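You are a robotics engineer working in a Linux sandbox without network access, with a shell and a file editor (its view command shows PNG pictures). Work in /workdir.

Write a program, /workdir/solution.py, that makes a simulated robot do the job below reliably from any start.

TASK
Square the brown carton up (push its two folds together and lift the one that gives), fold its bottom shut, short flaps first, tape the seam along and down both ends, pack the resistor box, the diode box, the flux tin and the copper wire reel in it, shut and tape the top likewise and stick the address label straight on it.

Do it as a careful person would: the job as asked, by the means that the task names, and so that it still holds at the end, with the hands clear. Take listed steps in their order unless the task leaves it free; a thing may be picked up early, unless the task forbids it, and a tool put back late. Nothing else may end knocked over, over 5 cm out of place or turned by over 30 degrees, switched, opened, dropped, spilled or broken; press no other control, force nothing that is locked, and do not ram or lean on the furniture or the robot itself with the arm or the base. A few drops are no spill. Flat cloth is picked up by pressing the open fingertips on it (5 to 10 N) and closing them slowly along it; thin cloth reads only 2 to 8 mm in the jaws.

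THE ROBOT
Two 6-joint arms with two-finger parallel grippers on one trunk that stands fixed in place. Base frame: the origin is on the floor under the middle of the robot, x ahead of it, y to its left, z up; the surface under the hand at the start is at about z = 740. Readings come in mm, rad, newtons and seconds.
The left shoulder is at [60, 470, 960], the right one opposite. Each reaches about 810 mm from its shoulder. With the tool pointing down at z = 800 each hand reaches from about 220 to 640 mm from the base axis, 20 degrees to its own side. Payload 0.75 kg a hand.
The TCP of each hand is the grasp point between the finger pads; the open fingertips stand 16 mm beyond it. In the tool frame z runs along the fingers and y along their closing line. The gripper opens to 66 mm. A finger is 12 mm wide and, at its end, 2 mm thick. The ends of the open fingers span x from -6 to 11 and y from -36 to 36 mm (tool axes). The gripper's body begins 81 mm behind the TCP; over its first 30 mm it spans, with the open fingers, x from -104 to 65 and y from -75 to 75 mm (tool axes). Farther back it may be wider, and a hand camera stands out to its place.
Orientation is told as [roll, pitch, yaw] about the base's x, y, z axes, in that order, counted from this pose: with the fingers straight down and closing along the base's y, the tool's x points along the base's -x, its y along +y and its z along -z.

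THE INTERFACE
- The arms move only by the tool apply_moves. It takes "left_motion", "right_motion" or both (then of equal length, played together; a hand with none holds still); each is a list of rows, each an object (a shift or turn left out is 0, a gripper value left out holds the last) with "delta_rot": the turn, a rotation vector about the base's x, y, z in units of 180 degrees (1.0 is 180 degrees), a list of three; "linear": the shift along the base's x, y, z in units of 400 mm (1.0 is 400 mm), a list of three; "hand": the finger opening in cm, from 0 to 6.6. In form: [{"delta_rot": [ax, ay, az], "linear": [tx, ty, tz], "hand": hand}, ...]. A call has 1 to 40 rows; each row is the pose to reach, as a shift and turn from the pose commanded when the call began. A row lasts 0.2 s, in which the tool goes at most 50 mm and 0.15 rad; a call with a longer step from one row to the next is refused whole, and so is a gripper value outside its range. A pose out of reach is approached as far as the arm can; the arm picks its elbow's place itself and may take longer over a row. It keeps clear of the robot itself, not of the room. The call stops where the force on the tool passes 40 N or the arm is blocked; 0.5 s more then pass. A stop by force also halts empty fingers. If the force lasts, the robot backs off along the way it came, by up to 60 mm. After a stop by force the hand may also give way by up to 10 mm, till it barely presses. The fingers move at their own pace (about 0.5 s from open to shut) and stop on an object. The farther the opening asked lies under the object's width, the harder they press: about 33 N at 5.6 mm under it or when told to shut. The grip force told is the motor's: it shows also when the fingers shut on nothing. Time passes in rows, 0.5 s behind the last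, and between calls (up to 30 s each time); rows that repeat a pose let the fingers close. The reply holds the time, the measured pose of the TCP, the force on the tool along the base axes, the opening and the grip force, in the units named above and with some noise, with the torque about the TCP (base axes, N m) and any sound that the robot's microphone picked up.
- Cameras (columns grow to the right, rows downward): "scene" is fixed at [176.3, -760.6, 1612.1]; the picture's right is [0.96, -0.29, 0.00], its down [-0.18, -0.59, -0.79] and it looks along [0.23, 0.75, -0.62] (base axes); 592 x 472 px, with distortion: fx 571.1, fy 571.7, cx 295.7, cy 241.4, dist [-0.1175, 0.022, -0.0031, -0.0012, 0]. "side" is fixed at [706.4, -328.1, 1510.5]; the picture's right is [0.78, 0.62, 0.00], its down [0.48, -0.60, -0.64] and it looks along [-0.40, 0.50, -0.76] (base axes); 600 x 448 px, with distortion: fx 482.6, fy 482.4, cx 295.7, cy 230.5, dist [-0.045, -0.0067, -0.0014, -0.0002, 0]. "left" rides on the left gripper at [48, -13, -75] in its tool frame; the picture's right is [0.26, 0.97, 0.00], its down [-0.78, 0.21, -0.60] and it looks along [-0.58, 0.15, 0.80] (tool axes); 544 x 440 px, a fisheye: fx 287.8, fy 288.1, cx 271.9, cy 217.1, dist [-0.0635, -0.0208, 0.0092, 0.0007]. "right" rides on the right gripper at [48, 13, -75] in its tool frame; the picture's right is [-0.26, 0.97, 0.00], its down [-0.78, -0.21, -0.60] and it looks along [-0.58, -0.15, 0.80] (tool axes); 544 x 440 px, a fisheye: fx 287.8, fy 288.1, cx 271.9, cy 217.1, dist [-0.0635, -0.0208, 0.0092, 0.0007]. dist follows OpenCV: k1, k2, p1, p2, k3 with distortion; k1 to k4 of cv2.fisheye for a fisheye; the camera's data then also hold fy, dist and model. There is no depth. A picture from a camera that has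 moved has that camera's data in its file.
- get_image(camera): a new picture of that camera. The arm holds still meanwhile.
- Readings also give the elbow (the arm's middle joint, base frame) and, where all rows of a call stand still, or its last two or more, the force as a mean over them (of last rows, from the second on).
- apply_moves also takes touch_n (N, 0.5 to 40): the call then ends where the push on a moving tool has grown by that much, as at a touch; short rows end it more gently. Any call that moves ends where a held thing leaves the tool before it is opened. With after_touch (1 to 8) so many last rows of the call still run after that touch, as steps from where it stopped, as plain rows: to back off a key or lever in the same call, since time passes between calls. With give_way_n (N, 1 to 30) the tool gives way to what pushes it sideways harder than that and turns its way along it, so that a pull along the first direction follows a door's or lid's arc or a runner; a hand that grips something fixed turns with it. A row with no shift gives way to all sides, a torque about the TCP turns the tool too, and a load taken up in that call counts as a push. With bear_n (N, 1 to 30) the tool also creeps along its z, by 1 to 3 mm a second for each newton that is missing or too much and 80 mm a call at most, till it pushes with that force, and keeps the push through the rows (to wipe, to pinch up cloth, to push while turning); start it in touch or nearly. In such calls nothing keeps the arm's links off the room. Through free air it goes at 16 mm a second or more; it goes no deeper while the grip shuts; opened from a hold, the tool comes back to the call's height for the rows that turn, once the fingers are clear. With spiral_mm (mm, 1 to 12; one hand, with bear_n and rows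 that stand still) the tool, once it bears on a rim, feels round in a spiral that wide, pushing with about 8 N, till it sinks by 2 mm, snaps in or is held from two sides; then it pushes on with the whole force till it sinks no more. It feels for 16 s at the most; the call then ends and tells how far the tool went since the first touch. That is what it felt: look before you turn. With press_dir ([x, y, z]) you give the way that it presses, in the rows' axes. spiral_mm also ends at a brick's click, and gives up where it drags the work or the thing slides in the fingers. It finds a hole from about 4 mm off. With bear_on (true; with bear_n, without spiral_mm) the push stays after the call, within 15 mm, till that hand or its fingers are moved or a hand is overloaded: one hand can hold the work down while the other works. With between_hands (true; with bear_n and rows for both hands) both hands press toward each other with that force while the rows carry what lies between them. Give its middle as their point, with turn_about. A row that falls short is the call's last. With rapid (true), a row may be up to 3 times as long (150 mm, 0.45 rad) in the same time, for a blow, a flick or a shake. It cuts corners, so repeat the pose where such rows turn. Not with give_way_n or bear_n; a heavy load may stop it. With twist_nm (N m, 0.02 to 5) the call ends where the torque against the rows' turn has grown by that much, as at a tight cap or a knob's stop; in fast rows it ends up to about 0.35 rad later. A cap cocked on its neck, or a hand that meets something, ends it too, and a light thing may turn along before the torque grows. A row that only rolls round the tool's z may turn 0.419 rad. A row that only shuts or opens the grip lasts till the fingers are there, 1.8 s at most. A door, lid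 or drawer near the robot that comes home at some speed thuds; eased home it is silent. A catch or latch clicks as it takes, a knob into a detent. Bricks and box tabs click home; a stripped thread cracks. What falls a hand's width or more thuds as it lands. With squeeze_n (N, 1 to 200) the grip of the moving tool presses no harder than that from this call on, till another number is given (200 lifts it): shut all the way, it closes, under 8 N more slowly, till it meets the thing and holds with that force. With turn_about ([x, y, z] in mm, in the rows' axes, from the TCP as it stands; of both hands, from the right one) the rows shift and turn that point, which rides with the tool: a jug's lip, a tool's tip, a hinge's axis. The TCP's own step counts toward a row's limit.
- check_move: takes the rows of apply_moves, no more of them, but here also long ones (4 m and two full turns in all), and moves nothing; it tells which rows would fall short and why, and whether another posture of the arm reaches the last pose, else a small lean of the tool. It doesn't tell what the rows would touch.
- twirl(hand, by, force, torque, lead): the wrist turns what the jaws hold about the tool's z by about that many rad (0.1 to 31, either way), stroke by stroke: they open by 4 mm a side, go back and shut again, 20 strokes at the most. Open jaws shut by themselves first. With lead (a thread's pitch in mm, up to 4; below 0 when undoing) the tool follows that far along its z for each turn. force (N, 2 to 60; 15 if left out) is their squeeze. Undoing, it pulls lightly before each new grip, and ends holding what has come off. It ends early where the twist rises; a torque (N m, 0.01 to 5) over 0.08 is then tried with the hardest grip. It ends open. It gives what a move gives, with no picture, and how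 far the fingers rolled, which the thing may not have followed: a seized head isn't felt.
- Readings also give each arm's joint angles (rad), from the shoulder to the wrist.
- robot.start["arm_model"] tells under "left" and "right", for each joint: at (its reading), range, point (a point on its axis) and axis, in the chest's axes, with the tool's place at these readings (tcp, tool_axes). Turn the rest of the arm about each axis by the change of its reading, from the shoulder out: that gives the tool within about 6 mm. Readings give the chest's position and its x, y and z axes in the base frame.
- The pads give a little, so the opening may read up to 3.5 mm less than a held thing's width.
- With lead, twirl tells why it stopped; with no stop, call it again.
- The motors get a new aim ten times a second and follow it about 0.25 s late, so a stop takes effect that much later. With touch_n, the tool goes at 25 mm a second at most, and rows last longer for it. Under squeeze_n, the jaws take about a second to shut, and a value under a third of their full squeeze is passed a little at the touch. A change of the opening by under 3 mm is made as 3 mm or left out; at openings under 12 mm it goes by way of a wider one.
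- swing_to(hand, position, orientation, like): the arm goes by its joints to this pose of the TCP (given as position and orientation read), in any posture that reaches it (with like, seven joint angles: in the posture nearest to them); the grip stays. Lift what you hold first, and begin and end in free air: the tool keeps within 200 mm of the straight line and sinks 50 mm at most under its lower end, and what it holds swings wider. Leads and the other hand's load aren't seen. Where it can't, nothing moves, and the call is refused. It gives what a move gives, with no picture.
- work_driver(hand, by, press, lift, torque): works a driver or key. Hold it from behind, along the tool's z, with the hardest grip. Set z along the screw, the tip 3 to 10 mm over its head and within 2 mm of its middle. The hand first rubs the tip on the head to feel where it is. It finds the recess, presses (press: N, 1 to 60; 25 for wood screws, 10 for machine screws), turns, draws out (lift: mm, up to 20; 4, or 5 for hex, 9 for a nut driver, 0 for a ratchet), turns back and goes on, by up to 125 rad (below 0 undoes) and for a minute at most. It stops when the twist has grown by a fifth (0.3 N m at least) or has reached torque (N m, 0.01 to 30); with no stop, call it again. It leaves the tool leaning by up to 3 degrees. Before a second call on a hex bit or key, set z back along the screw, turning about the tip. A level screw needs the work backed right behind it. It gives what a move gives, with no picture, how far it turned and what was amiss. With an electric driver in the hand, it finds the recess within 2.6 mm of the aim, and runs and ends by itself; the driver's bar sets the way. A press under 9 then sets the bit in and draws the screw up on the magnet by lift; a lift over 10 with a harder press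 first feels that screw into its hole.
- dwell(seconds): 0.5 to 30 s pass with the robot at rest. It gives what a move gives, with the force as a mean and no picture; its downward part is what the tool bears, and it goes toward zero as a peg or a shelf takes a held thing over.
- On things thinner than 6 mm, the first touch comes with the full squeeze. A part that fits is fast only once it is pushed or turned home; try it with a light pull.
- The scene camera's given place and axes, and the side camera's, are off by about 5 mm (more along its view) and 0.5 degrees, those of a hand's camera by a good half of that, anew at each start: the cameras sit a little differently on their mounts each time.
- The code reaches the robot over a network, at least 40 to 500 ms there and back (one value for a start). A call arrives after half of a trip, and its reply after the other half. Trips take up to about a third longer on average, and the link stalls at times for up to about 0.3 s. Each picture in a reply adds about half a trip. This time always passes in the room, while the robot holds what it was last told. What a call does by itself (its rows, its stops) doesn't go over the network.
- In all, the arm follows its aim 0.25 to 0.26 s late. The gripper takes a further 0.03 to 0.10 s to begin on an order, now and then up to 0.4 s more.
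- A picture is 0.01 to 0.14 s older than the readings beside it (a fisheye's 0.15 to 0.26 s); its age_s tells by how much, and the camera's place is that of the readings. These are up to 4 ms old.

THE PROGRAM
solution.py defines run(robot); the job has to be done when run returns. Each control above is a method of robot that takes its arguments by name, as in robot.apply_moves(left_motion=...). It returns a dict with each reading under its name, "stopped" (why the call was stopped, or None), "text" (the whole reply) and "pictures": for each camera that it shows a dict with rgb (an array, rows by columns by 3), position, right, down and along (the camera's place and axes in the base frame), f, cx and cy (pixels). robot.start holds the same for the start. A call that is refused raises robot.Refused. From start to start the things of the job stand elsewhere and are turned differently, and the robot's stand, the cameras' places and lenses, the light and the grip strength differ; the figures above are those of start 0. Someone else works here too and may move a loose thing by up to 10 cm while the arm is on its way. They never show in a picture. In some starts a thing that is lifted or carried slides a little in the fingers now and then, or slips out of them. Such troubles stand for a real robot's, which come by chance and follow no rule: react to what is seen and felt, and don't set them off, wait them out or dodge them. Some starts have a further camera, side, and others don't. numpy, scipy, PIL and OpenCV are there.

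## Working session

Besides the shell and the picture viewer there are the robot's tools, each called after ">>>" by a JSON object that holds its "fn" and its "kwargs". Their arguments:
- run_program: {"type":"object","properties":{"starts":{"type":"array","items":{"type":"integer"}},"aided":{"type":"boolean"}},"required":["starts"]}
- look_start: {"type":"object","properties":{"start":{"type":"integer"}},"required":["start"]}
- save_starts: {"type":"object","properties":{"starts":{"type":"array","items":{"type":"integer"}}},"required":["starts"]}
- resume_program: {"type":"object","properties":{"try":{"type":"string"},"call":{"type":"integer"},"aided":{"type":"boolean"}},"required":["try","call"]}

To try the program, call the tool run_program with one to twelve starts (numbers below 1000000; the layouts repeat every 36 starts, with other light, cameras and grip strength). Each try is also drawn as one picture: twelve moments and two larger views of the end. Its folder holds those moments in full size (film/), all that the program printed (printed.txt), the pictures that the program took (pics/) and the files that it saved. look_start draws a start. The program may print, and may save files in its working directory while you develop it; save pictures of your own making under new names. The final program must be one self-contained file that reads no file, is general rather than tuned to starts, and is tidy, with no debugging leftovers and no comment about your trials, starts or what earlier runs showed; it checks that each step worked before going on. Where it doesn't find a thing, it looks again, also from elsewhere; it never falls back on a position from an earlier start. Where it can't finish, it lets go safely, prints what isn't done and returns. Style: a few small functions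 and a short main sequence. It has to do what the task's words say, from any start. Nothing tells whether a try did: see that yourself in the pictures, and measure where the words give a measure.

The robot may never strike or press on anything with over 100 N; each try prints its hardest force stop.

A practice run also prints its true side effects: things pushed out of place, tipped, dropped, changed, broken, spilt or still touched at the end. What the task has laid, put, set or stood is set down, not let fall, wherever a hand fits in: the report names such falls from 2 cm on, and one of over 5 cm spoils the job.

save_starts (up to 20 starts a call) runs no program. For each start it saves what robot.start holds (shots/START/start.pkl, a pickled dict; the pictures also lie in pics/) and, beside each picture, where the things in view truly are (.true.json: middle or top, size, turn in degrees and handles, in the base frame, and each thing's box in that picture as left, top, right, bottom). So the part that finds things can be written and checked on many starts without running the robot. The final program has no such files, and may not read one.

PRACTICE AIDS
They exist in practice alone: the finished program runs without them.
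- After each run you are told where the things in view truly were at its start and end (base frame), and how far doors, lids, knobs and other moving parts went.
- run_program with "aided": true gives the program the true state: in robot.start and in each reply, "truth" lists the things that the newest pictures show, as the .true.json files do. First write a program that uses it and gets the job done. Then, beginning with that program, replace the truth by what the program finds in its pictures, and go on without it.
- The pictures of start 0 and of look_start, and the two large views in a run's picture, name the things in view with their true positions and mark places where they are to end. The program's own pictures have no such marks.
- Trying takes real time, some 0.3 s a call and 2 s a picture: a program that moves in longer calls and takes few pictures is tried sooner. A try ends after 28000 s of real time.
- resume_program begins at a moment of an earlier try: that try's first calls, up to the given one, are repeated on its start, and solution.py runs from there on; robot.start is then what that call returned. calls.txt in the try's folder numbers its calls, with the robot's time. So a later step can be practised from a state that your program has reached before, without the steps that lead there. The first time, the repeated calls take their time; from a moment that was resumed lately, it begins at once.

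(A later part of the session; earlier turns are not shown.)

```bash
cd /workdir && sed -n 1,330p src/p4_steps.py
```

```text
# ---------------------------------------------------------------- steps that check themselves

def require(condition, complaint):
    if not condition:
        raise Setback(complaint)


def withdraw(g):
    """Put back the tape gun or a good if one is held, let go of all else and lift both hands clear."""
    for act in (put_gun_back, put_good_back, release, release):
        try:
            act(g)
            if act is release:
                return
        except Setback as why:
            print(f'while letting go: {why}')


def release(g):
    g.carton, g.survey = g.carton and g.carton.shifted(), None
    g.holding.clear()
    for arm in g.arms.values():
        arm.anchor()
        arm.weight = 0
        if arm.gauge()(arm.q) < 10:
            arm.grip(min(OPEN, arm.width() + 15))
            p, R = arm.goal
            arm.go((p - 35 * R[:, 2] + 5 * Z, R), (p - 50 * R[:, 2] + 60 * Z, R), mm=10)
        if arm.q[4] < 0:
            arm.rise(980)
            arm.swing(REST[arm.hand], 1)


def step(name, tries=4):
    """Make a function a step of the job, which is begun afresh after a setback."""
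    def decorate(act):
        def attempt(g, *arguments):
            for _ in range(tries):
                try:
                    return act(g, *arguments)
                except Setback as why:
                    print(f'{name.format(*arguments)}: {why}')
                    withdraw(g)
            raise Unfinished(name.format(*arguments))
        return attempt
    return decorate


@step('calibrate the arms')
def calibrate(g):
    views = []
    for hand, poses in CALIBRATION.items():
        for pose in poses:
            g.travel({hand: (vec(*pose[:3]), aim(*pose[3:]))}, OPEN)
            views.append(photograph(g.arms[hand]))
    errors, share = fit_errors(views)
    require(share > 0.25, 'the pictures do not agree')
    for arm, error in zip(g.arms.values(), errors):
        own = [view for view in views if view.hand == arm.hand]
        arm.offsets, arm.mount = np.split(error, 2)
        arm.blind = blind_spots(own)
        arm.table = table_colour(own, arm.blind)
        arm.anchor()


# ---------------------------------------------------------------- the goods

def grasp(good, heading, tilt):
    """The pose that takes a good from above, across its width, toward its far end."""
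    length, width, height = good.shape['size']
    ahead = turn(Z, heading) @ ((length - width) / 3 + 5, 0, height / 2 - 14)
    return at(good.p + ahead, aim(heading, tilt))


def behind(pose):
    """Where the hand looks at what it is to take with this pose."""
    return pose[0] - 110 * pose[1][:, 2] + 10 * Z, pose[1]


def fixtures(g):
    """The label, with the space under it, and its feeder."""
    return [block_of(g.label.shifted(x, 0, -38, size=size)) for x, size in ((0, (114, 76, 76)), (26, (120, 118, 76)))]


def obstacles(g, name):
    return [block_of(g.known[other]) for other in g.known if other != name] + fixtures(g) + g.blocks


def best_grasp(hand, good, blocks):
    """The clearance and the heading and tilt of the grasp that has the most room."""
    length, width, _ = good.shape['size']

    def room(heading, tilt):
        pose = grasp(good, heading, tilt)
        reach = min(leeway(inverse(hand, near)) for near in (pose, raised(pose, 110), behind(pose)))
        balls = np.vstack([hand_balls(pose, min(OPEN, width + 18)), hand_balls(behind(pose)) + (0, 0, 0, -10)])
        return min(clearance(balls, blocks), 12, 400 * reach - 24)

    headings = good.yaw + np.arange(0, 360, 180 if length > width else 15)
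    ways = [(room(*way), *way) for way in itertools.product(headings, (12, 20, 28, 36))]
    return max(ways, key=lambda way: way[0] - abs(way[2] - 20) / 8)


def slide(arm, start, end, force):
    """Press the fingertips on a thing and slide it over the table."""
    way = end[0] - start[0]
    arm.rig.travel({arm.hand: raised(start, 105)}, 20)
    arm.go(raised(start, 20), exact=True)
    up = arm.land(start, -force * Z)
    arm.go(raised(end, up), push=force * (0.4 * way / max(norm(way), 20) - Z), mm=8, rad=0.04, hold=1)
    arm.shift(z=100, push=(0, 0, 0))


def draw_out(g, name):
    """Slide a good away from the label if the open fingers would brush that."""
    good, label = g.known[name], g.label
    if max(best_grasp(hand, good, fixtures(g))[0] for hand in HANDS) < 4:
        top = good.point(0, 0, good.shape['size'][2] / 2 - 2)
        hand, R = max(((hand, aim(label.yaw - 45 * SIDE[hand], 14)) for hand in HANDS),
                      key=lambda way: leeway(inverse(way[0], at(top, way[1]))))
        slide(g.arms[hand], at(top, R), at(top - 35 * label.R[:, 0], R), 6)
        g.survey = None
        find_good(g, name)


def straddle(arm, pose):
    """Lower the open fingers round a good. If one comes down on something, try a little to either side."""
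    aside = 0
    for _ in range(3):
        goal = pose[0] + aside * pose[1][:, 1], pose[1]
        arm.go(raised(goal, 35), exact=True)
        arm.go(goal, mm=12)
        if arm.error()[2] > -9:
            return arm.rig.settle(arm.hand)
        aside = -aside or np.copysign(6, -arm.error()[:3] @ pose[1][:, 1])
    raise Setback('a finger comes down on it')


def pick(g, arm, name):
    """Lift a good, after a last look from just above it."""
    least = min(0, best_grasp(arm.hand, g.known[name], obstacles(g, name))[0]) - 4
    for _ in range(3):
        before = g.known[name]
        room, heading, tilt = best_grasp(arm.hand, before, obstacles(g, name))
        require(room > least, 'it has been moved to where this hand cannot take it')
        g.travel({arm.hand: behind(grasp(before, heading, tilt))}, OPEN)
        good = find_good(g, name, arm)
        swung = (good.yaw - before.yaw + 90) % 180 - 90
        if norm(good.p - before.p) < 15 and abs(swung) < 12:
            break
    else:
        raise Setback('it does not stay in its place')
    pose, width = grasp(good, heading + swung, tilt), good.shape['size'][1]
    g.survey = None
    arm.go(raised(pose, 80), width=min(OPEN, width + 18))
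    straddle(arm, pose)
    arm.grip(0)
    require(abs(arm.width() - width) < 6, 'it is not in the fingers')
    g.taken = arm, pose
    arm.go(raised(pose, 110))


def set_down(arm, pose, above):
    arm.travel(raised(pose, above), mm=25)
    arm.go(raised(pose, 45), exact=True)
    arm.go(raised(pose, 1), mm=8, hold=1)
    arm.rig.taken = None
    arm.grip(min(OPEN, arm.width() + 11), hold=3)
    arm.go(raised(pose, 40), mm=10)
    arm.go(raised(pose, above))


def put_good_back(g):
    if g.taken:
        (arm, pose), g.taken = g.taken, None
        if arm.width() > 20:
            arm.rise(950)
            set_down(arm, pose, 110)


def flat_spot(g):
    """Where the flat carton is opened: as far left as the tape gun leaves room for a finger."""
    return Place((368, min(g.gun.p[1] - 280, 288), 745), 0)


def in_the_way(g, points):
    """Whether any point lies under the flat carton, the finger at its right fold or the standing carton."""
    x, y = (points - flat_spot(g).point(0, -185, 0))[:, :2].T
    corner = 46 + 0.3 * abs(points[:, 0] - 342)
    return np.any(((y > -12) | (abs(x) < 22) & (y > -62) | (points[:, 1] > corner)) & (x < 185))


def is_awkward(g, name):
    """Whether a good is in the way, or hard to take for the left hand, which is to pack it."""
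    good = g.known[name]
    return in_the_way(g, outline(good, 0)) or best_grasp(LEFT, good, fixtures(g))[0] < 0


def parking_spot(g, hands, good, toward, others):
    """A hand and the free spot nearest to a point where it can put a good and the left hand can take it."""
    spots = [Place(g.corner + (x, y, good.p[2]), yaw, **good.shape) for x in range(32, 360, 7)
             for y in range(32, 330, 7) for yaw in (-90, -60, -120, -30, 0, 30)]
    packing = g.carton.shape['closed']
    for spot in sorted(spots, key=lambda spot: norm(spot.p[:2] - toward) + abs(spot.yaw + 80) / 8):
        rim = np.vstack([outline(spot, 5), spot.p])
        balls = np.c_[rim, np.zeros(len(rim))]
        if ((rim > g.corner).all() and (packing or not in_the_way(g, rim)) and clearance(balls, others) > 3
                and clearance(balls, g.blocks) > 20
                and best_grasp(LEFT, spot, others if packing else fixtures(g))[0] > 5):
            for hand in hands:
                if best_grasp(hand, spot, others)[0] > 0:
                    return hand, spot
    return None, None


@step('move the {} out of the way')
def park(g, name, toward=None):
    """Returns False if there is no room for the good as yet."""
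    find_goods(g)
    draw_out(g, name)
    good, others = g.known[name], obstacles(g, name)
    room = {hand: min(best_grasp(hand, good, others)[0], 4) for hand in HANDS}
    hands = [hand for hand in HANDS if room[hand] > max(room.values()) - 2]
    hand, spot = parking_spot(g, hands, good, toward or (good.p[0], -150), others)
    if spot and (norm(spot.p - good.p) > 8 or is_awkward(g, name)):
        pick(g, g.arms[hand], name)
        set_down(g.arms[hand], grasp(spot, *best_grasp(hand, spot, others)[1:]), 110)
        require(norm(find_good(g, name).p - spot.p) < 15, 'it is not where it was put')
    return bool(spot)


@step('find the things')
def find_things(g):
    g.gun_home = find_gun(g)
    find_carton(g)
    find_label(g)
    g.corner = np.min([find_good(g, name).p for name in GOODS], axis=0) * (1, 1, 0) - (48, 50, 0)


def clear_table(g):
    """Park the goods that are in the way, and move the others closer together if they need the room."""
    find_things(g)
    for toward in ((480, -150), (480, -20), (280, -150), (480, -150)):
        for other in sorted(GOODS, key=lambda name: norm(g.known[name].p[:2] - toward)):
            if all([park(g, name) for name in GOODS if is_awkward(g, name)]):
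                return
            park(g, other, toward)
    raise Unfinished('make room for the carton')


# ---------------------------------------------------------------- squaring up

def drag(g, flat, goal):
    """Slide the flat carton under pressing fingertips, so far off its middle that it also turns."""
    def turn_left(y):
        lever, way = flat.R @ (0, y, 0), goal.point(0, y, 0) - flat.point(0, y, 0)
        return abs(goal.yaw - flat.yaw - np.cross(lever, way)[2] / 500)

    y = min(range(-140, 141, 10), key=turn_left)
    slide(g.left, flat.pose((0, y, 3), aim(0, 0)), goal.pose((0, y, 3), aim(0, 0)), 10)
    g.carton = goal.shifted(**flat.shape)


def lay_ready(g):
    for _ in range(6):
        flat, goal = find_carton(g), flat_spot(g).shifted(y=-3)
        x, y, _ = goal.local(flat.p)
        if abs(x) < 14 and abs(y) < 7 and abs(flat.yaw) < 5:
            return flat
        beside_feeder = x > 70 and y > 0
        drag(g, flat, goal.shifted(y=min(y, 40)) if beside_feeder else goal)
    raise Setback('the flat carton does not slide into place')


def fold_cage(floor, hand, y, z, tilt=30, heading=85, grip=9.5):
    """Fingertips a little apart: the rear one is on the table when the front one meets the fold's hinge."""
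    if hand == LEFT:
        return floor.pose((0, y, z + 4), aim(-90, tilt - 2, -90), vec(3, -5, 16))
    return floor.pose((0, y, z + 9.5), aim(heading, tilt, 90), vec(3, grip, 16))


def cage_folds(g, floor):
    """Feel for the table beside both folds and close in on them. Returns each hand's own floor."""
    def cages(out, left, right):
        """Farther out the left hand stands steeper, to keep off the tape gun's handle."""
        return {LEFT: fold_cage(floors[LEFT], LEFT, 185 + out, left, np.interp(out, (4, 10), (30, 22))),
                RIGHT: fold_cage(floors[RIGHT], RIGHT, -185 - out, right)}

    def feel(axis):
        for hand, pose in cages(0, 0, 0).items():
            floors[hand] = floors[hand].shifted(*(g.arms[hand].tip() - pose[0] - pose[1] @ TIP) @ floor.R * axis)

    floors = dict.fromkeys(HANDS, floor)
    g.travel(cages(15, 105, 105))
    g.go(cages(12, 20, 20), width={LEFT: 5, RIGHT: 15}, exact=True)
    g.left.land(cages(10, -3, 0)[LEFT], -4 * Z)
    g.right.go(cages(10, 0, -8)[RIGHT], push=-4 * Z, mm=5, hold=1)
    feel(Z)
    for narrower in (12, 9, 9):
        g.left.push, g.right.push = floor.R @ (0, -7, -2), floor.R @ (0, 7, -4)
        g.go(cages(6, 0, -3), cages(-4, 0, -3), mm=4, hold=2)
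        if norm(g.left.tip() - g.right.tip()) > 372:
            feel(Y)
            return floors
        g.left.push = g.right.push = -2 * Z
        g.go(cages(14, 0, 0), cages(14, 6, 6), mm=5)
        g.go(cages(12, 6, 6), cages(10, 0, -4), width={LEFT: None, RIGHT: narrower}, mm=4, hold=2)
    raise Setback('a fingertip slides over its fold')


def press_folds(g, floors, lift, shear, force, left_tilt=30):
    """Push the folds together along their diagonal, the right one lifted. Returns what is short of it."""
    diagonal = norm(vec(220 + 150 * cos(shear), 150 * sin(shear)))
    span = np.sqrt(diagonal ** 2 - lift ** 2)
    along = floors[LEFT].R @ (0, -span, lift) * force / diagonal
    g.left.push, g.right.push = along * (1, 1, 0), -along * (1, 1, 0.5)
    g.go({LEFT: fold_cage(floors[LEFT], LEFT, span - 185, 2 * (lift > 50), left_tilt),
          RIGHT: fold_cage(floors[RIGHT], RIGHT, -185, lift)}, mm=8, hold=1)
    return (g.right.error() - g.left.error())[:3] @ floors[LEFT].R[:, 1]


def pop(g, floors):
    """Lift the right fold and push till the carton gives and stands square."""
    for lift, shear, force in ((24, 2, 4), (24, 2, 10), (24, 2, 14), (24, 2, 19), (45, 18, 10)):
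        require(press_folds(g, floors, lift, shear, force) > -13, 'a finger has slipped off its fold')
    require(press_folds(g, floors, 72, 29, 6) < 7, 'neither fold gives')
    for way in ((105, 47, 4, 30), (127, 62, 3, 30), (140, 75, 3, 38), (142, 87, 3, 47)):
        press_folds(g, floors, *way)
```

```bash
cd /workdir; cut -c1-230 runs/128_start4056/dev.txt | tail -32; echo; cut -c1-230 runs/129_start4064/dev.txt | tail -22
```

```text
483 STAGE 8 expt(g) t897
484    . find_carton t899 l 331,362,1098 e-2,0,3 F4,0,2 w66  
485    . find_carton t901 r 278,8,1057 e1,0,-2 F-2,-5,-2 w66  
489 find_carton carton TRUE 381,175,866 y36 lstanding s87 c0 n97 f96 r90 l90 t0 GOT 378,180,866 y38 lstanding s87 c0 n99 f98 r90 l90 q88 1.2s
490    . steer t907 l 306,272,966 e1,0,2 F6,-1,0 w66  
491    . steer t912 r 449,88,971 e-1,0,-3 F-5,-5,0 w66  
492    . steer t914 l 316,260,879 e1,0,-1 F1,0,2 w66 r 438,98,879 e0,2,-1 F2,1,2 w66  
493    . steer t914 r 439,101,879 e-1,-1,-1 F-5,-6,1 w66  
494    . steer t915 r 436,99,872 e2,1,6 F2,2,1 w66  
495    . steer t916 r 438,102,881 e0,-2,-3 F0,0,-3 w66  
496    . steer t917 r 439,101,881 e-1,-1,-3 F8,6,-2 w66  
497    . steer t924 l 375,283,878 e-3,-3,0 F-5,7,1 w66 r 370,120,879 e1,1,0 F0,-7,-3 w66  
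498    . steer t926 l 371,325,975 e1,1,3 F0,0,-3 w66 r 371,75,980 e0,0,-2 F0,0,-3 w66  
499    . find_carton t928 l 323,381,1098 e-1,1,3 F1,-1,-2 w66  
500    . find_carton t930 r 271,28,1054 e0,0,1 F2,7,2 w66  
504 find_carton carton TRUE 415,196,866 y-1 lstanding s87 c0 n97 f96 r90 l90 t0 GOT 412,201,866 y1 lstanding s87 c0 n99 f98 r90 l90 q88 1.1s
505    .  t937 l 392,310,885 e-1,0,-2 F1,0,2 w66  
506    .  t942 r 392,91,883 e1,1,1 F1,1,2 w66  
507    .  t943 l 390,291,884 e0,1,0 F3,1,-1 w66 r 392,110,885 e1,0,-1 F-4,-5,2 w0  
508    .  t944 l 387,282,884 e4,7,0 F3,1,-1 w66 r 382,120,889 e11,-8,-5 F-3,-5,2 w0  
509    .  t945 l 388,281,884 e3,6,-1 F3,4,-2 w66 r 382,122,889 e11,-7,-5 F-5,-10,3 w0  
510    .  t947 l 389,281,884 e2,4,0 F3,6,-2 w66 r 383,122,889 e10,-5,-5 F-7,-12,3 w0  
511    .  t948 l 390,282,884 e1,1,0 F2,11,-1 w66 r 385,122,889 e8,-4,-5 F-8,-18,4 w0  
512    .  t949 l 390,282,884 e1,-1,0 F1,19,-1 w66 r 385,123,889 e7,-2,-5 F-12,-26,6 w0  
513    .  t950 l 390,283,884 e1,-4,0 F-2,23,1 w66 r 385,124,889 e7,-1,-5 F-16,-33,8 w0  
514    .  t951 l 391,284,884 e0,-6,0 F-1,0,1 w66 r 386,123,888 e6,0,-5 F0,0,-1 w0 stopped in row 3 (right hand): the force on the tool passed its limit at 40 N (the readings are from after the stop); the commanded pose is now the 
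515    .  t952 l 391,284,884 e0,0,0 F0,1,-1 w66  
516    .  t953 r 386,123,888 e0,0,0 F1,0,-2 w0  
516 PRINT Not done: stopped in row 3 (right hand): the force on the tool passed its limit at 40 N (the readings are from after the stop); the commanded pose is now the measured one stage 8

382 find_carton carton TRUE 386,200,866 y34 lstanding s87 c0 n100 f97 r90 l90 t0 GOT 390,196,866 y33 lstanding s88 c0 n99 f97 r90 l90 q80 1.2s
383    . steer t820 l 326,293,968 e1,-1,1 F0,0,2 w66  
384    . steer t824 r 453,98,971 e-1,0,-3 F-6,-6,-1 w66  
385    . steer t826 l 333,280,879 e2,0,-1 F2,1,2 w66 r 442,110,879 e1,1,-1 F2,1,2 w66  
386    . steer t827 l 335,280,877 e0,0,2 F-4,1,1 w66 r 444,111,877 e0,0,1 F-6,-7,1 w66  
387    . steer t833 l 391,280,877 e-2,-1,1 F-5,5,0 w66 r 384,120,874 e4,1,4 F0,-5,-3 w66  
388    . steer t836 l 389,325,977 e0,0,1 F0,0,-3 w66 r 389,75,979 e0,-1,0 F1,1,-3 w66  
389    . find_carton t837 l 341,381,1099 e-1,1,2 F0,0,-4 w66  
390    . find_carton t840 r 290,27,1053 e-1,1,2 F3,7,2 w66  
394 find_carton carton TRUE 424,206,866 y1 lstanding s87 c0 n100 f97 r90 l90 t0 GOT 427,201,866 y0 lstanding s87 c0 n99 f97 r90 l90 q80 1.2s
395    .  t848 l 406,311,886 e1,0,-2 F2,0,2 w66  
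396    .  t853 r 406,91,883 e1,1,0 F0,1,1 w66  
397    .  t854 l 406,293,883 e1,0,1 F2,1,-1 w66 r 409,110,885 e-1,0,-2 F-4,-6,2 w0  
398    .  t856 l 408,293,884 e-1,0,0 F-3,1,0 w66 r 408,110,884 e-1,0,-1 F-3,-4,1 w0  
399    .  t857 l 405,282,884 e2,7,-1 F0,0,-2 w66 r 397,121,885 e10,-8,-2 F-3,-4,2 w0  
400    .  t858 l 405,281,884 e2,7,-1 F1,1,-1 w66 r 398,123,886 e10,-8,-2 F-4,-5,2 w0  
401    .  t860 l 407,281,884 e0,5,-1 F1,5,-2 w66 r 398,124,886 e10,-7,-2 F-5,-10,3 w0  
402    .  t861 l 408,281,884 e-1,3,-1 F3,8,-2 w66 r 399,124,886 e8,-5,-2 F-5,-15,3 w0  
403    .  t862 l 409,281,884 e-2,0,-1 F4,12,-3 w66 r 402,124,886 e5,-3,-2 F-6,-16,3 w0  
404    .  t864 l 411,282,884 e-3,-2,-1 F4,14,-3 w66 r 405,125,886 e3,-2,-2 F-7,-19,3 w0  
405    .  t865 l 412,282,884 e-4,-3,-1 F3,15,-2 w66 r 406,125,886 e1,-1,-2 F-5,-20,4 w0  
407 PRINT Not done: end stage 8
```

```bash
cd /workdir && grep -n "def squeeze" -B2 -A14 src/p4_steps.py; grep -n "def on_wall" -A14 src/p4_steps.py; grep -n "def steer" -A22 src/p4_steps.py; cat sq.py; python3 sq.py | tail -60
```

```text
521-
522-
523:def squeeze(g, box, force):
524-    g.left.push, g.right.push = -force * box.R[:, 1], force * box.R[:, 1]
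525-
526-
527-def sidestep(box, y, yaw):
528-    """The carton moved square to its long walls till its middle is at y, and turned."""
529-    way = turn(Z, (box.yaw + yaw) / 2) @ Y
530-    return Place(box.p + way * (y - box.p[1]) / way[1], yaw, **box.shape)
531-
532-
533-def shove(g, box, goal):
534-    """Push the carton to the right by its left wall."""
535-    def pose(place, inward):
536-        return raised(on_wall(LEFT, place, 0, 50, inward), 10)
537-
517:def on_wall(hand, box, roll, lean, inward):
518-    """Both fingertips on a long wall, their line rolled in it, the tool leaning up off its normal."""
519-    R = turn(Y, roll) @ aim(-90 * SIDE[hand], 90 - lean)
520-    return box.pose((0, SIDE[hand] * (79 - inward + 5.5 * sin(lean)), 0), R, vec(3.5, 0, 16))
521-
522-
523-def squeeze(g, box, force):
524-    g.left.push, g.right.push = -force * box.R[:, 1], force * box.R[:, 1]
525-
526-
527-def sidestep(box, y, yaw):
528-    """The carton moved square to its long walls till its middle is at y, and turned."""
529-    way = turn(Z, (box.yaw + yaw) / 2) @ Y
530-    return Place(box.p + way * (y - box.p[1]) / way[1], yaw, **box.shape)
531-
545:def steer(g, box, goal):
546-    """Lead the carton between both hands."""
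547-    def station(place, inward, up=10):
548-        return raised({LEFT: on_wall(LEFT, place, 15, 50, inward),
549-                       RIGHT: on_wall(RIGHT, place, -place.yaw, 50, inward)}, up)
550-
551-    g.travel(station(box, -35, 100), OPEN)
552-    g.go(station(box, -20), exact=True)
553-    squeeze(g, box, 3)
554-    g.go(station(box, 1), station(goal, 1), mm=6, rad=0.04, hold=1)
555-    squeeze(g, box, 0)
556-    g.go(station(goal, -25), station(goal, -45, 110), mm=15)
557-    g.carton = goal
558-
559-
560-def sweep(g, box, goal, wall, side):
561-    """Push the carton to one side by a wall at that y, reaching down from above."""
562-    def pose(place, back, z):
563-        R = aim(-90, -8 if side > 0 else 20)
564-        return place.pose((0, wall - side * back, z), R, vec(9 if side > 0 else -2, 0, 16))
565-
566-    g.travel({LEFT: pose(box, 30, 150)}, OPEN)
567-    g.left.go(pose(box, 22, 70), exact=True)
import glob,re,numpy as np
rows=[]
for f in sorted(glob.glob('runs/1*/dev.txt')):
    L=[l for l in open(f) if '. tip_over t' in l and ' l ' in l and ' r ' in l]
    for i,l in enumerate(L):
        m=re.search(r' l (\S+) e(\S+) F(\S+) w\d+ r (\S+) e(\S+) F(\S+) w(\d+)',l)
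        if not m: continue
        v=[np.array(x.split(','),int) for x in m.groups()[:6]]
        if abs(v[0][2]-884)<8 and abs(v[0][1]-v[3][1])<170 and abs(v[0][0]-412)>0 and i<3 and v[4][2]>-6:
            rows.append((f.split('/')[1],v[0][0],v[0][1]-v[3][1],v[1][1],v[4][1],*v[2],*v[5])); break
A=np.array([r[1:] for r in rows]); print(len(A)); print('x gap eL eR FL(3) FR(3)'); print(A.mean(0).round(1)); print(A.std(0).round(1)); print(A.min(0),A.max(0))
for r in sorted(rows,key=lambda r:r[9])[:6]: print(r[0],*r[1:])
70
x gap eL eR FL(3) FR(3)
[399.1 157.6  -4.6   0.7   3.6  18.4  -2.3  -7.3 -24.2   4.9]
[9.2 1.8 1.1 1.  1.7 2.8 1.8 1.9 3.7 0.9]
[360 153  -7  -2  -1   0  -6 -16 -34   0] [416 162  -2   3   7  26   3   1   1   7]
107_start24 395 160 -7 1 -1 26 -2 -14 -34 7
121_start3012 389 159 -6 0 3 26 -1 -16 -34 6
107_start2 401 159 -5 0 4 20 0 -7 -27 5
108_start49 404 160 -5 3 4 20 -2 -8 -27 5
108_start62 395 159 -5 1 1 20 1 -8 -27 4
118_start2015 396 156 -4 0 5 20 -1 -7 -27 6
```

```bash
cd /workdir && awk '$1>=128 && $1<=146' runs/127_start4053/dev.txt | cut -c1-250; echo; cat runs/126_start4063/printed.txt | cut -c1-200; for s in 4050 4053; do cat runs/125_start$s/printed.txt | cut -c1-200; done; cat runs/126_start4064/printed.txt | cut -c1-200
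```

```text
128    . clear_table/park/draw_out/find_good t309 r 379,-52,1020 e0,1,-2 F-7,-9,-4 w66  
132 clear_table/park/draw_out/find_good good diode box TRUE 463,-54,754 y100  GOT 458,-56,754 y100  q0,108 2.5s
133    . clear_table/park/pick t320 l 332,429,1075 e-2,1,4 F4,0,3 w66  
134    . clear_table/park/pick t323 r 462,-81,867 e0,0,1 F8,6,-1 w66  
136 clear_table/park/pick/find_good good diode box TRUE 463,-54,754 y100  GOT 457,-56,754 y100  q158 1.4s
137    . clear_table/park/pick t328 r 454,-46,835 e1,3,-1 F-6,-5,1 w62  
138    . clear_table/park/pick/straddle t330 r 457,-43,813 e-2,0,-24 F-10,-14,29 w59  
139    . clear_table/park/pick/straddle t331 r 457,-43,814 e-1,0,-25 F-7,-8,8 w60 stopped in row 2 (right hand): the force on the tool passed its limit at 48 N (the readings are from after the stop); the commanded pose is now the measured one 
140    . clear_table/park/pick/straddle t332 l 330,430,1074 e0,0,0 F0,0,-1 w66  
141    . clear_table/park/pick/straddle t334 r 457,-43,814 e0,0,0 F-2,-1,-1 w57  
141 PRINT move the diode box out of the way: stopped in row 2 (right hand): the force on the tool passed its limit at 48 N (the readings are from after the stop); the commanded pose is now the measured one
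142    . clear_table/withdraw/release t335 l 330,430,1074 e0,0,0 F0,-1,0 w66  
143    . clear_table/withdraw/release t336 r 457,-43,815 e0,0,0 F-1,0,0 w57  
144    . clear_table/withdraw/release t338 r 455,-43,815 e3,0,-1 F-7,-6,4 w64  
145    . clear_table/withdraw/release t341 r 460,-61,921 e-1,0,0 F-1,0,-3 w66  
146    . clear_table/park/find_goods/find_good t344 l 407,217,1054 e1,-1,-3 F-4,3,-2 w66  

move the flux tin out of the way: it is not in the fingers
move the diode box out of the way: stopped in row 3 (left hand): the force on the tool passed its limit at 40 N (the readings are from after the stop); the commanded pose is now the measured one
move the diode box out of the way: stopped in row 3 (left hand): the force on the tool passed its limit at 46 N (the readings are from after the stop); the commanded pose is now the measured one
tape the seam: stopped in row 15 (left hand): the held thing left the tool; the commanded pose is now the measured one
square the carton up: stopped in row 7 (right hand): the force on the tool passed its limit at 40 N (the readings are from after the stop); the commanded pose is now the measured one
pack the goods: it is not in the fingers
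square the carton up: stopped in row 2 (right hand): the force on the tool passed its limit at 40 N (the readings are from after the stop); the commanded pose is now the measured one
square the carton up: stopped in row 2 (right hand): the force on the tool passed its limit at 40 N (the readings are from after the stop); the commanded pose is now the measured one
```

```bash
cd /workdir && sed -n 330,603p src/p4_steps.py
```

```text
        press_folds(g, floors, *way)


def overfold(g, floor):
    """Lead the right fold over the top to the creases' stop and ease it back."""
    def arc(shear, up=0):
        return fold_cage(floor, RIGHT, -182 - 150 * cos(shear), 150 * sin(shear) - 13 + up,
                         np.interp(shear, (90, 135), (30, 46)), np.interp(shear, (90, 135), (85, 68)),
                         np.interp(shear, (110, 135), (9.5, 3)))

    g.right.go(arc(90), push=(0, 2, -10), hold=1)
    p, R = g.left.goal
    g.left.go((p + (0, 30, 30), R), (p + (0, 75, 200), R), push=(0, 0, 0))
    for shear in (100, 110, 120, 128, 135, 138):
        g.right.go(arc(shear), push=(0, 3, np.interp(shear, (100, 135), (-10, -4))), mm=8)
    g.right.go(*[arc(shear, up) for shear, up in ((125, 6), (110, 9), (100, 10), (90, 12), (82, 12))],
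               push=(0, 0, 0), mm=6)
    g.right.shift(-10, -30, 40)


@step('square the carton up', tries=5)
def square_up(g):
    if find_carton(g).shape['shear'] > 72:
        return
    flat = lay_ready(g)
    floors = cage_folds(g, flat.shifted(z=TABLE - flat.p[2]))
    g.carton = flat.shifted(3, -50, 73, shear=83)
    pop(g, floors)
    overfold(g, floors[RIGHT])
    require(find_carton(g).shape['shear'] > 72, 'it has sprung back')


def stand_up(g, grip, slant, goal, swivel):
    """Take the upper flap that points at the robot and stand the carton up by it, clear of the label, at the goal."""
    box = g.carton
    jaws = turn(Z, slant) @ np.array([Y, Z, X]).T

    def pose(pitch, along, round_by, lift=15):
        middle = box.p + (goal.p - box.p) * along + Y * np.interp(pitch, (0, 20, 75, 90), (0, 30, 45, 0))
        middle[2] = TABLE + lift + (box.p[2] - TABLE) * cos(pitch) + (goal.p[2] - TABLE) * sin(pitch)
        place = Place(middle, box.yaw + (goal.yaw + swivel - box.yaw) * round_by)
        return place.pose(turn(Y, pitch) @ (grip + 6 * (1 - along) * Z),
                          turn(Y, pitch) @ jaws @ turn(X, 15 * (1 - round_by)))

    p, R = pose(0, 0, 0, 0)
    before = p - 68 * turn(Z, box.yaw + slant) @ X, R
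    g.travel({LEFT: raised(before, 45)}, 60)
    g.left.go(before, exact=True)
    g.left.go((p, R), mm=12, exact=True)
    g.left.grip(0)
    require(g.left.width() > 1, 'the flap is not in the fingers')
    g.left.go(*[pose(*way) for way in ((0, 0, 0), (20, 0.15, 0), (40, 0.4, 0.05), (60, 0.7, 0.25), (75, 0.9, 0.5),
                                       (85, 1, 0.75), (90, 1, 1))], mm=15, exact=True)
    g.left.go(pose(90, 1, 1, -2), mm=5, hold=1)
    g.carton = goal


# ---------------------------------------------------------------- folding the flaps

def on_flap(box, flap, angle, off, R, radius, aside=0):
    """The tip at a radius from a flap's hinge and a distance off its outer face."""
    outward, reach, height = HINGES[flap]
    point = (outward * (reach - radius * sin(angle) + off * cos(angle)) + aside * abs(np.cross(Z, outward))
             + Z * (height + radius * cos(angle) + off * sin(angle)))
    return box.pose(point, R)


def fold(g, station, start, end, width):
    """Push flaps from one angle to another; station(angle, off) gives the hands' poses."""
    g.travel(raised(station(start, 45), 60), width)
    g.go(station(start, 45), station(start, 25), exact=True)
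    g.go(*[station(angle, 5) for angle in np.linspace(start, end, 7)], mm=8, hold=10)
    g.go(station(end - 20, 10), station(70, 10), station(45, 10), mm=8)
    g.go(raised(station(30, 35), 50))


def expect(g, **flaps):
    g.carton = g.carton.shifted(**flaps)


def clamp(g, arm):
    """Hold the standing carton by the long flap on this hand's side."""
    box = beside(find_carton(g), arm.hand)
    pose = box.pose((-30, -77, 96), aim(0, 48)) if arm is g.right else box.pose((0, 77, 96), aim(0, 0))
    arm.travel(raised(pose, 70), 50)
    arm.go(raised(pose, 45), exact=True)
    arm.go(pose, mm=12, exact=True)
    arm.grip(0)
    require(arm.width() > 1, 'the flap is not in the fingers')
    g.holding.add(arm.hand)


def unclamp(g, arm):
    arm.grip(40)
    arm.shift(z=80)
    g.holding.discard(arm.hand)


def crease(g, flap, seconds=5):
    """Straddle a short flap and its wall and squeeze, so that the flap stays down."""
    box, end = g.carton, HINGES[flap][0][0]

    def pose(inward, z):
        return box.pose((end * (109.5 - inward), -22, 47 + z), aim(-90, 10))

    g.travel({LEFT: pose(12, 100)}, OPEN)
    g.left.go(pose(12, 55), exact=True)
    g.left.go(pose(8, 10), pose(3, -27), mm=10, hold=1)
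    with contextlib.suppress(Setback):
        g.left.grip(10, hold=5)
    g.wait(seconds)
    g.left.go(pose(3, -27), width=OPEN, hold=3)
    g.left.go(pose(8, 0), pose(10, 25), mm=5)
    g.left.go(pose(10, 100))
    expect(g, **{flap: 94})


@step('stand the carton on its top flaps')
def stand_on_top(g):
    if find_carton(g).shape['lie'] == 'lying':
        stand_up(g, vec(-100, -25, 77), 15, carton_at((382, 186, 866), 32, shear=79), 90)
        g.holding.add(LEFT)
    require(find_carton(g).shape['lie'] == 'standing', 'it has slipped back')


@step('push the short bottom flaps in')
def push_shorts_singly(g):
    """The open tube would shear, so one hand holds a long flap while the other pushes."""
    if find_carton(g).shape['near'] < 42:
        if LEFT not in g.holding:
            clamp(g, g.left)
        box = beside(g.carton, LEFT)
        fold(g, lambda angle, off: {RIGHT: on_flap(box, 'near', angle, off, aim(20, 50), 58, 50)}, 0, 120, 0)
        g.carton = box.shifted(-4, near=60, shear=87)
        require(find_carton(g).shape['near'] > 42, 'the near one springs back')
    clamp(g, g.right)
    if LEFT in g.holding:
        unclamp(g, g.left)
    expect(g)
    if find_carton(g).shape['far'] < 42:
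        box = beside(g.carton, RIGHT)
        fold(g, lambda angle, off: {LEFT: on_flap(box, 'far', angle, off, aim(-90, 20), 58, -48)}, 0, 105, 0)
        expect(g, far=55)
        require(find_carton(g).shape['far'] > 42, 'the far one springs back')
    crease(g, 'far')
    unclamp(g, g.right)


def push_shorts(g, box):
    def station(angle, off):
        radius = np.interp(angle, (0, 60, 100), (62, 58, 48))
        return {LEFT: on_flap(box, 'far', angle, off, aim(0, -10), radius),
                RIGHT: on_flap(box, 'near', angle, off, aim(28, 60), radius)}

    fold(g, station, min(box.shape['near'], box.shape['far']), 108, 0)
    expect(g, near=max(56, box.shape['near']), far=max(56, box.shape['far']))


@step('fold the short flaps', tries=4)
def fold_shorts(g):
    box = find_carton(g)
    if min(box.shape['near'], box.shape['far']) < 45:
        push_shorts(g, box)
    for seconds, flap in itertools.product((5, 30), ('far', 'near')):
        if find_carton(g).shape[flap] < 87:
            crease(g, flap, seconds)
    box = find_carton(g)
    require(min(box.shape['near'], box.shape['far']) > 82, 'they spring back')


@step('fold the long flaps')
def fold_longs(g):
    box = find_carton(g)

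    def station(angle, off):
        radius = np.interp(angle, (0, 90), (62, 46))
        return {LEFT: on_flap(box, 'left', angle, off, aim(-90, 28), radius, -45),
                RIGHT: on_flap(box, 'right', angle, off, aim(62, 62), radius, -45)}

    fold(g, station, min(box.shape['left'], box.shape['right']), 100, 60)
    expect(g, left=47, right=47)
    box = find_carton(g)
    require(min(box.shape['left'], box.shape['right']) > 38, 'they spring back')


# ---------------------------------------------------------------- moving the carton about

def on_wall(hand, box, roll, lean, inward):
    """Both fingertips on a long wall, their line rolled in it, the tool leaning up off its normal."""
    R = turn(Y, roll) @ aim(-90 * SIDE[hand], 90 - lean)
    return box.pose((0, SIDE[hand] * (79 - inward + 5.5 * sin(lean)), 0), R, vec(3.5, 0, 16))


def squeeze(g, box, force):
    g.left.push, g.right.push = -force * box.R[:, 1], force * box.R[:, 1]


def sidestep(box, y, yaw):
    """The carton moved square to its long walls till its middle is at y, and turned."""
    way = turn(Z, (box.yaw + yaw) / 2) @ Y
    return Place(box.p + way * (y - box.p[1]) / way[1], yaw, **box.shape)


def shove(g, box, goal):
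    """Push the carton to the right by its left wall."""
    def pose(place, inward):
        return raised(on_wall(LEFT, place, 0, 50, inward), 10)

    g.travel({LEFT: raised(pose(box, -35), 90)}, OPEN)
    g.left.go(pose(box, -20), exact=True)
    g.left.go(pose(box, 0), pose(goal, 0), mm=7, hold=1)
    g.left.go(pose(goal, -25), raised(pose(goal, -40), 90), mm=15)
    g.carton = goal


def steer(g, box, goal):
    """Lead the carton between both hands."""
    def station(place, inward, up=10):
        return raised({LEFT: on_wall(LEFT, place, 15, 50, inward),
                       RIGHT: on_wall(RIGHT, place, -place.yaw, 50, inward)}, up)

    g.travel(station(box, -35, 100), OPEN)
    g.go(station(box, -20), exact=True)
    squeeze(g, box, 3)
    g.go(station(box, 1), station(goal, 1), mm=6, rad=0.04, hold=1)
    squeeze(g, box, 0)
    g.go(station(goal, -25), station(goal, -45, 110), mm=15)
    g.carton = goal


def sweep(g, box, goal, wall, side):
    """Push the carton to one side by a wall at that y, reaching down from above."""
    def pose(place, back, z):
        R = aim(-90, -8 if side > 0 else 20)
        return place.pose((0, wall - side * back, z), R, vec(9 if side > 0 else -2, 0, 16))

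    g.travel({LEFT: pose(box, 30, 150)}, OPEN)
    g.left.go(pose(box, 22, 70), exact=True)
    g.left.go(pose(box, 16, 28), pose(box, 0, 28), pose(goal, 0, 28), mm=9, hold=1)
    g.left.go(pose(goal, 22, 40), pose(goal, 30, 150), mm=15)
    g.carton = goal


def nudge(g, box, way):
    """Push the carton along its length by an end wall."""
    end = -np.sign(way)

    def pose(out, z):
        return box.pose((end * (114 + out), 0, z), aim(90 + 90 * end, 15), vec(-2, 0, 16))

    g.travel({LEFT: pose(35, 140)}, OPEN)
    g.left.go(pose(20, 60), exact=True)
    g.left.go(pose(14, 15), pose(0, 15), pose(-abs(way), 15), mm=8, hold=1)
    g.left.go(pose(25 - abs(way), 30), pose(40 - abs(way), 140), mm=15)
    g.carton = box.shifted(way)


@step('set the carton straight', tries=4)
def line_up(g):
    box = find_carton(g)
    if box.p[1] > 215:
        shove(g, box, sidestep(box, 195, box.yaw))
        box = find_carton(g)
    ahead = sidestep(box, 186, 35).p[0] - 378
    if abs(ahead) > 11:
        nudge(g, box, -ahead * cos((box.yaw + 35) / 2))
        box = find_carton(g)
    if abs(box.p[1] - 186) > 10 or abs(box.yaw - 35) > 4:
        steer(g, box, sidestep(box, 186, 35))
        box = find_carton(g)
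    require(abs(box.p[1] - 186) < 14 and abs(box.yaw - 35) < 6, 'it does not follow')


@step('tip the carton over')
```

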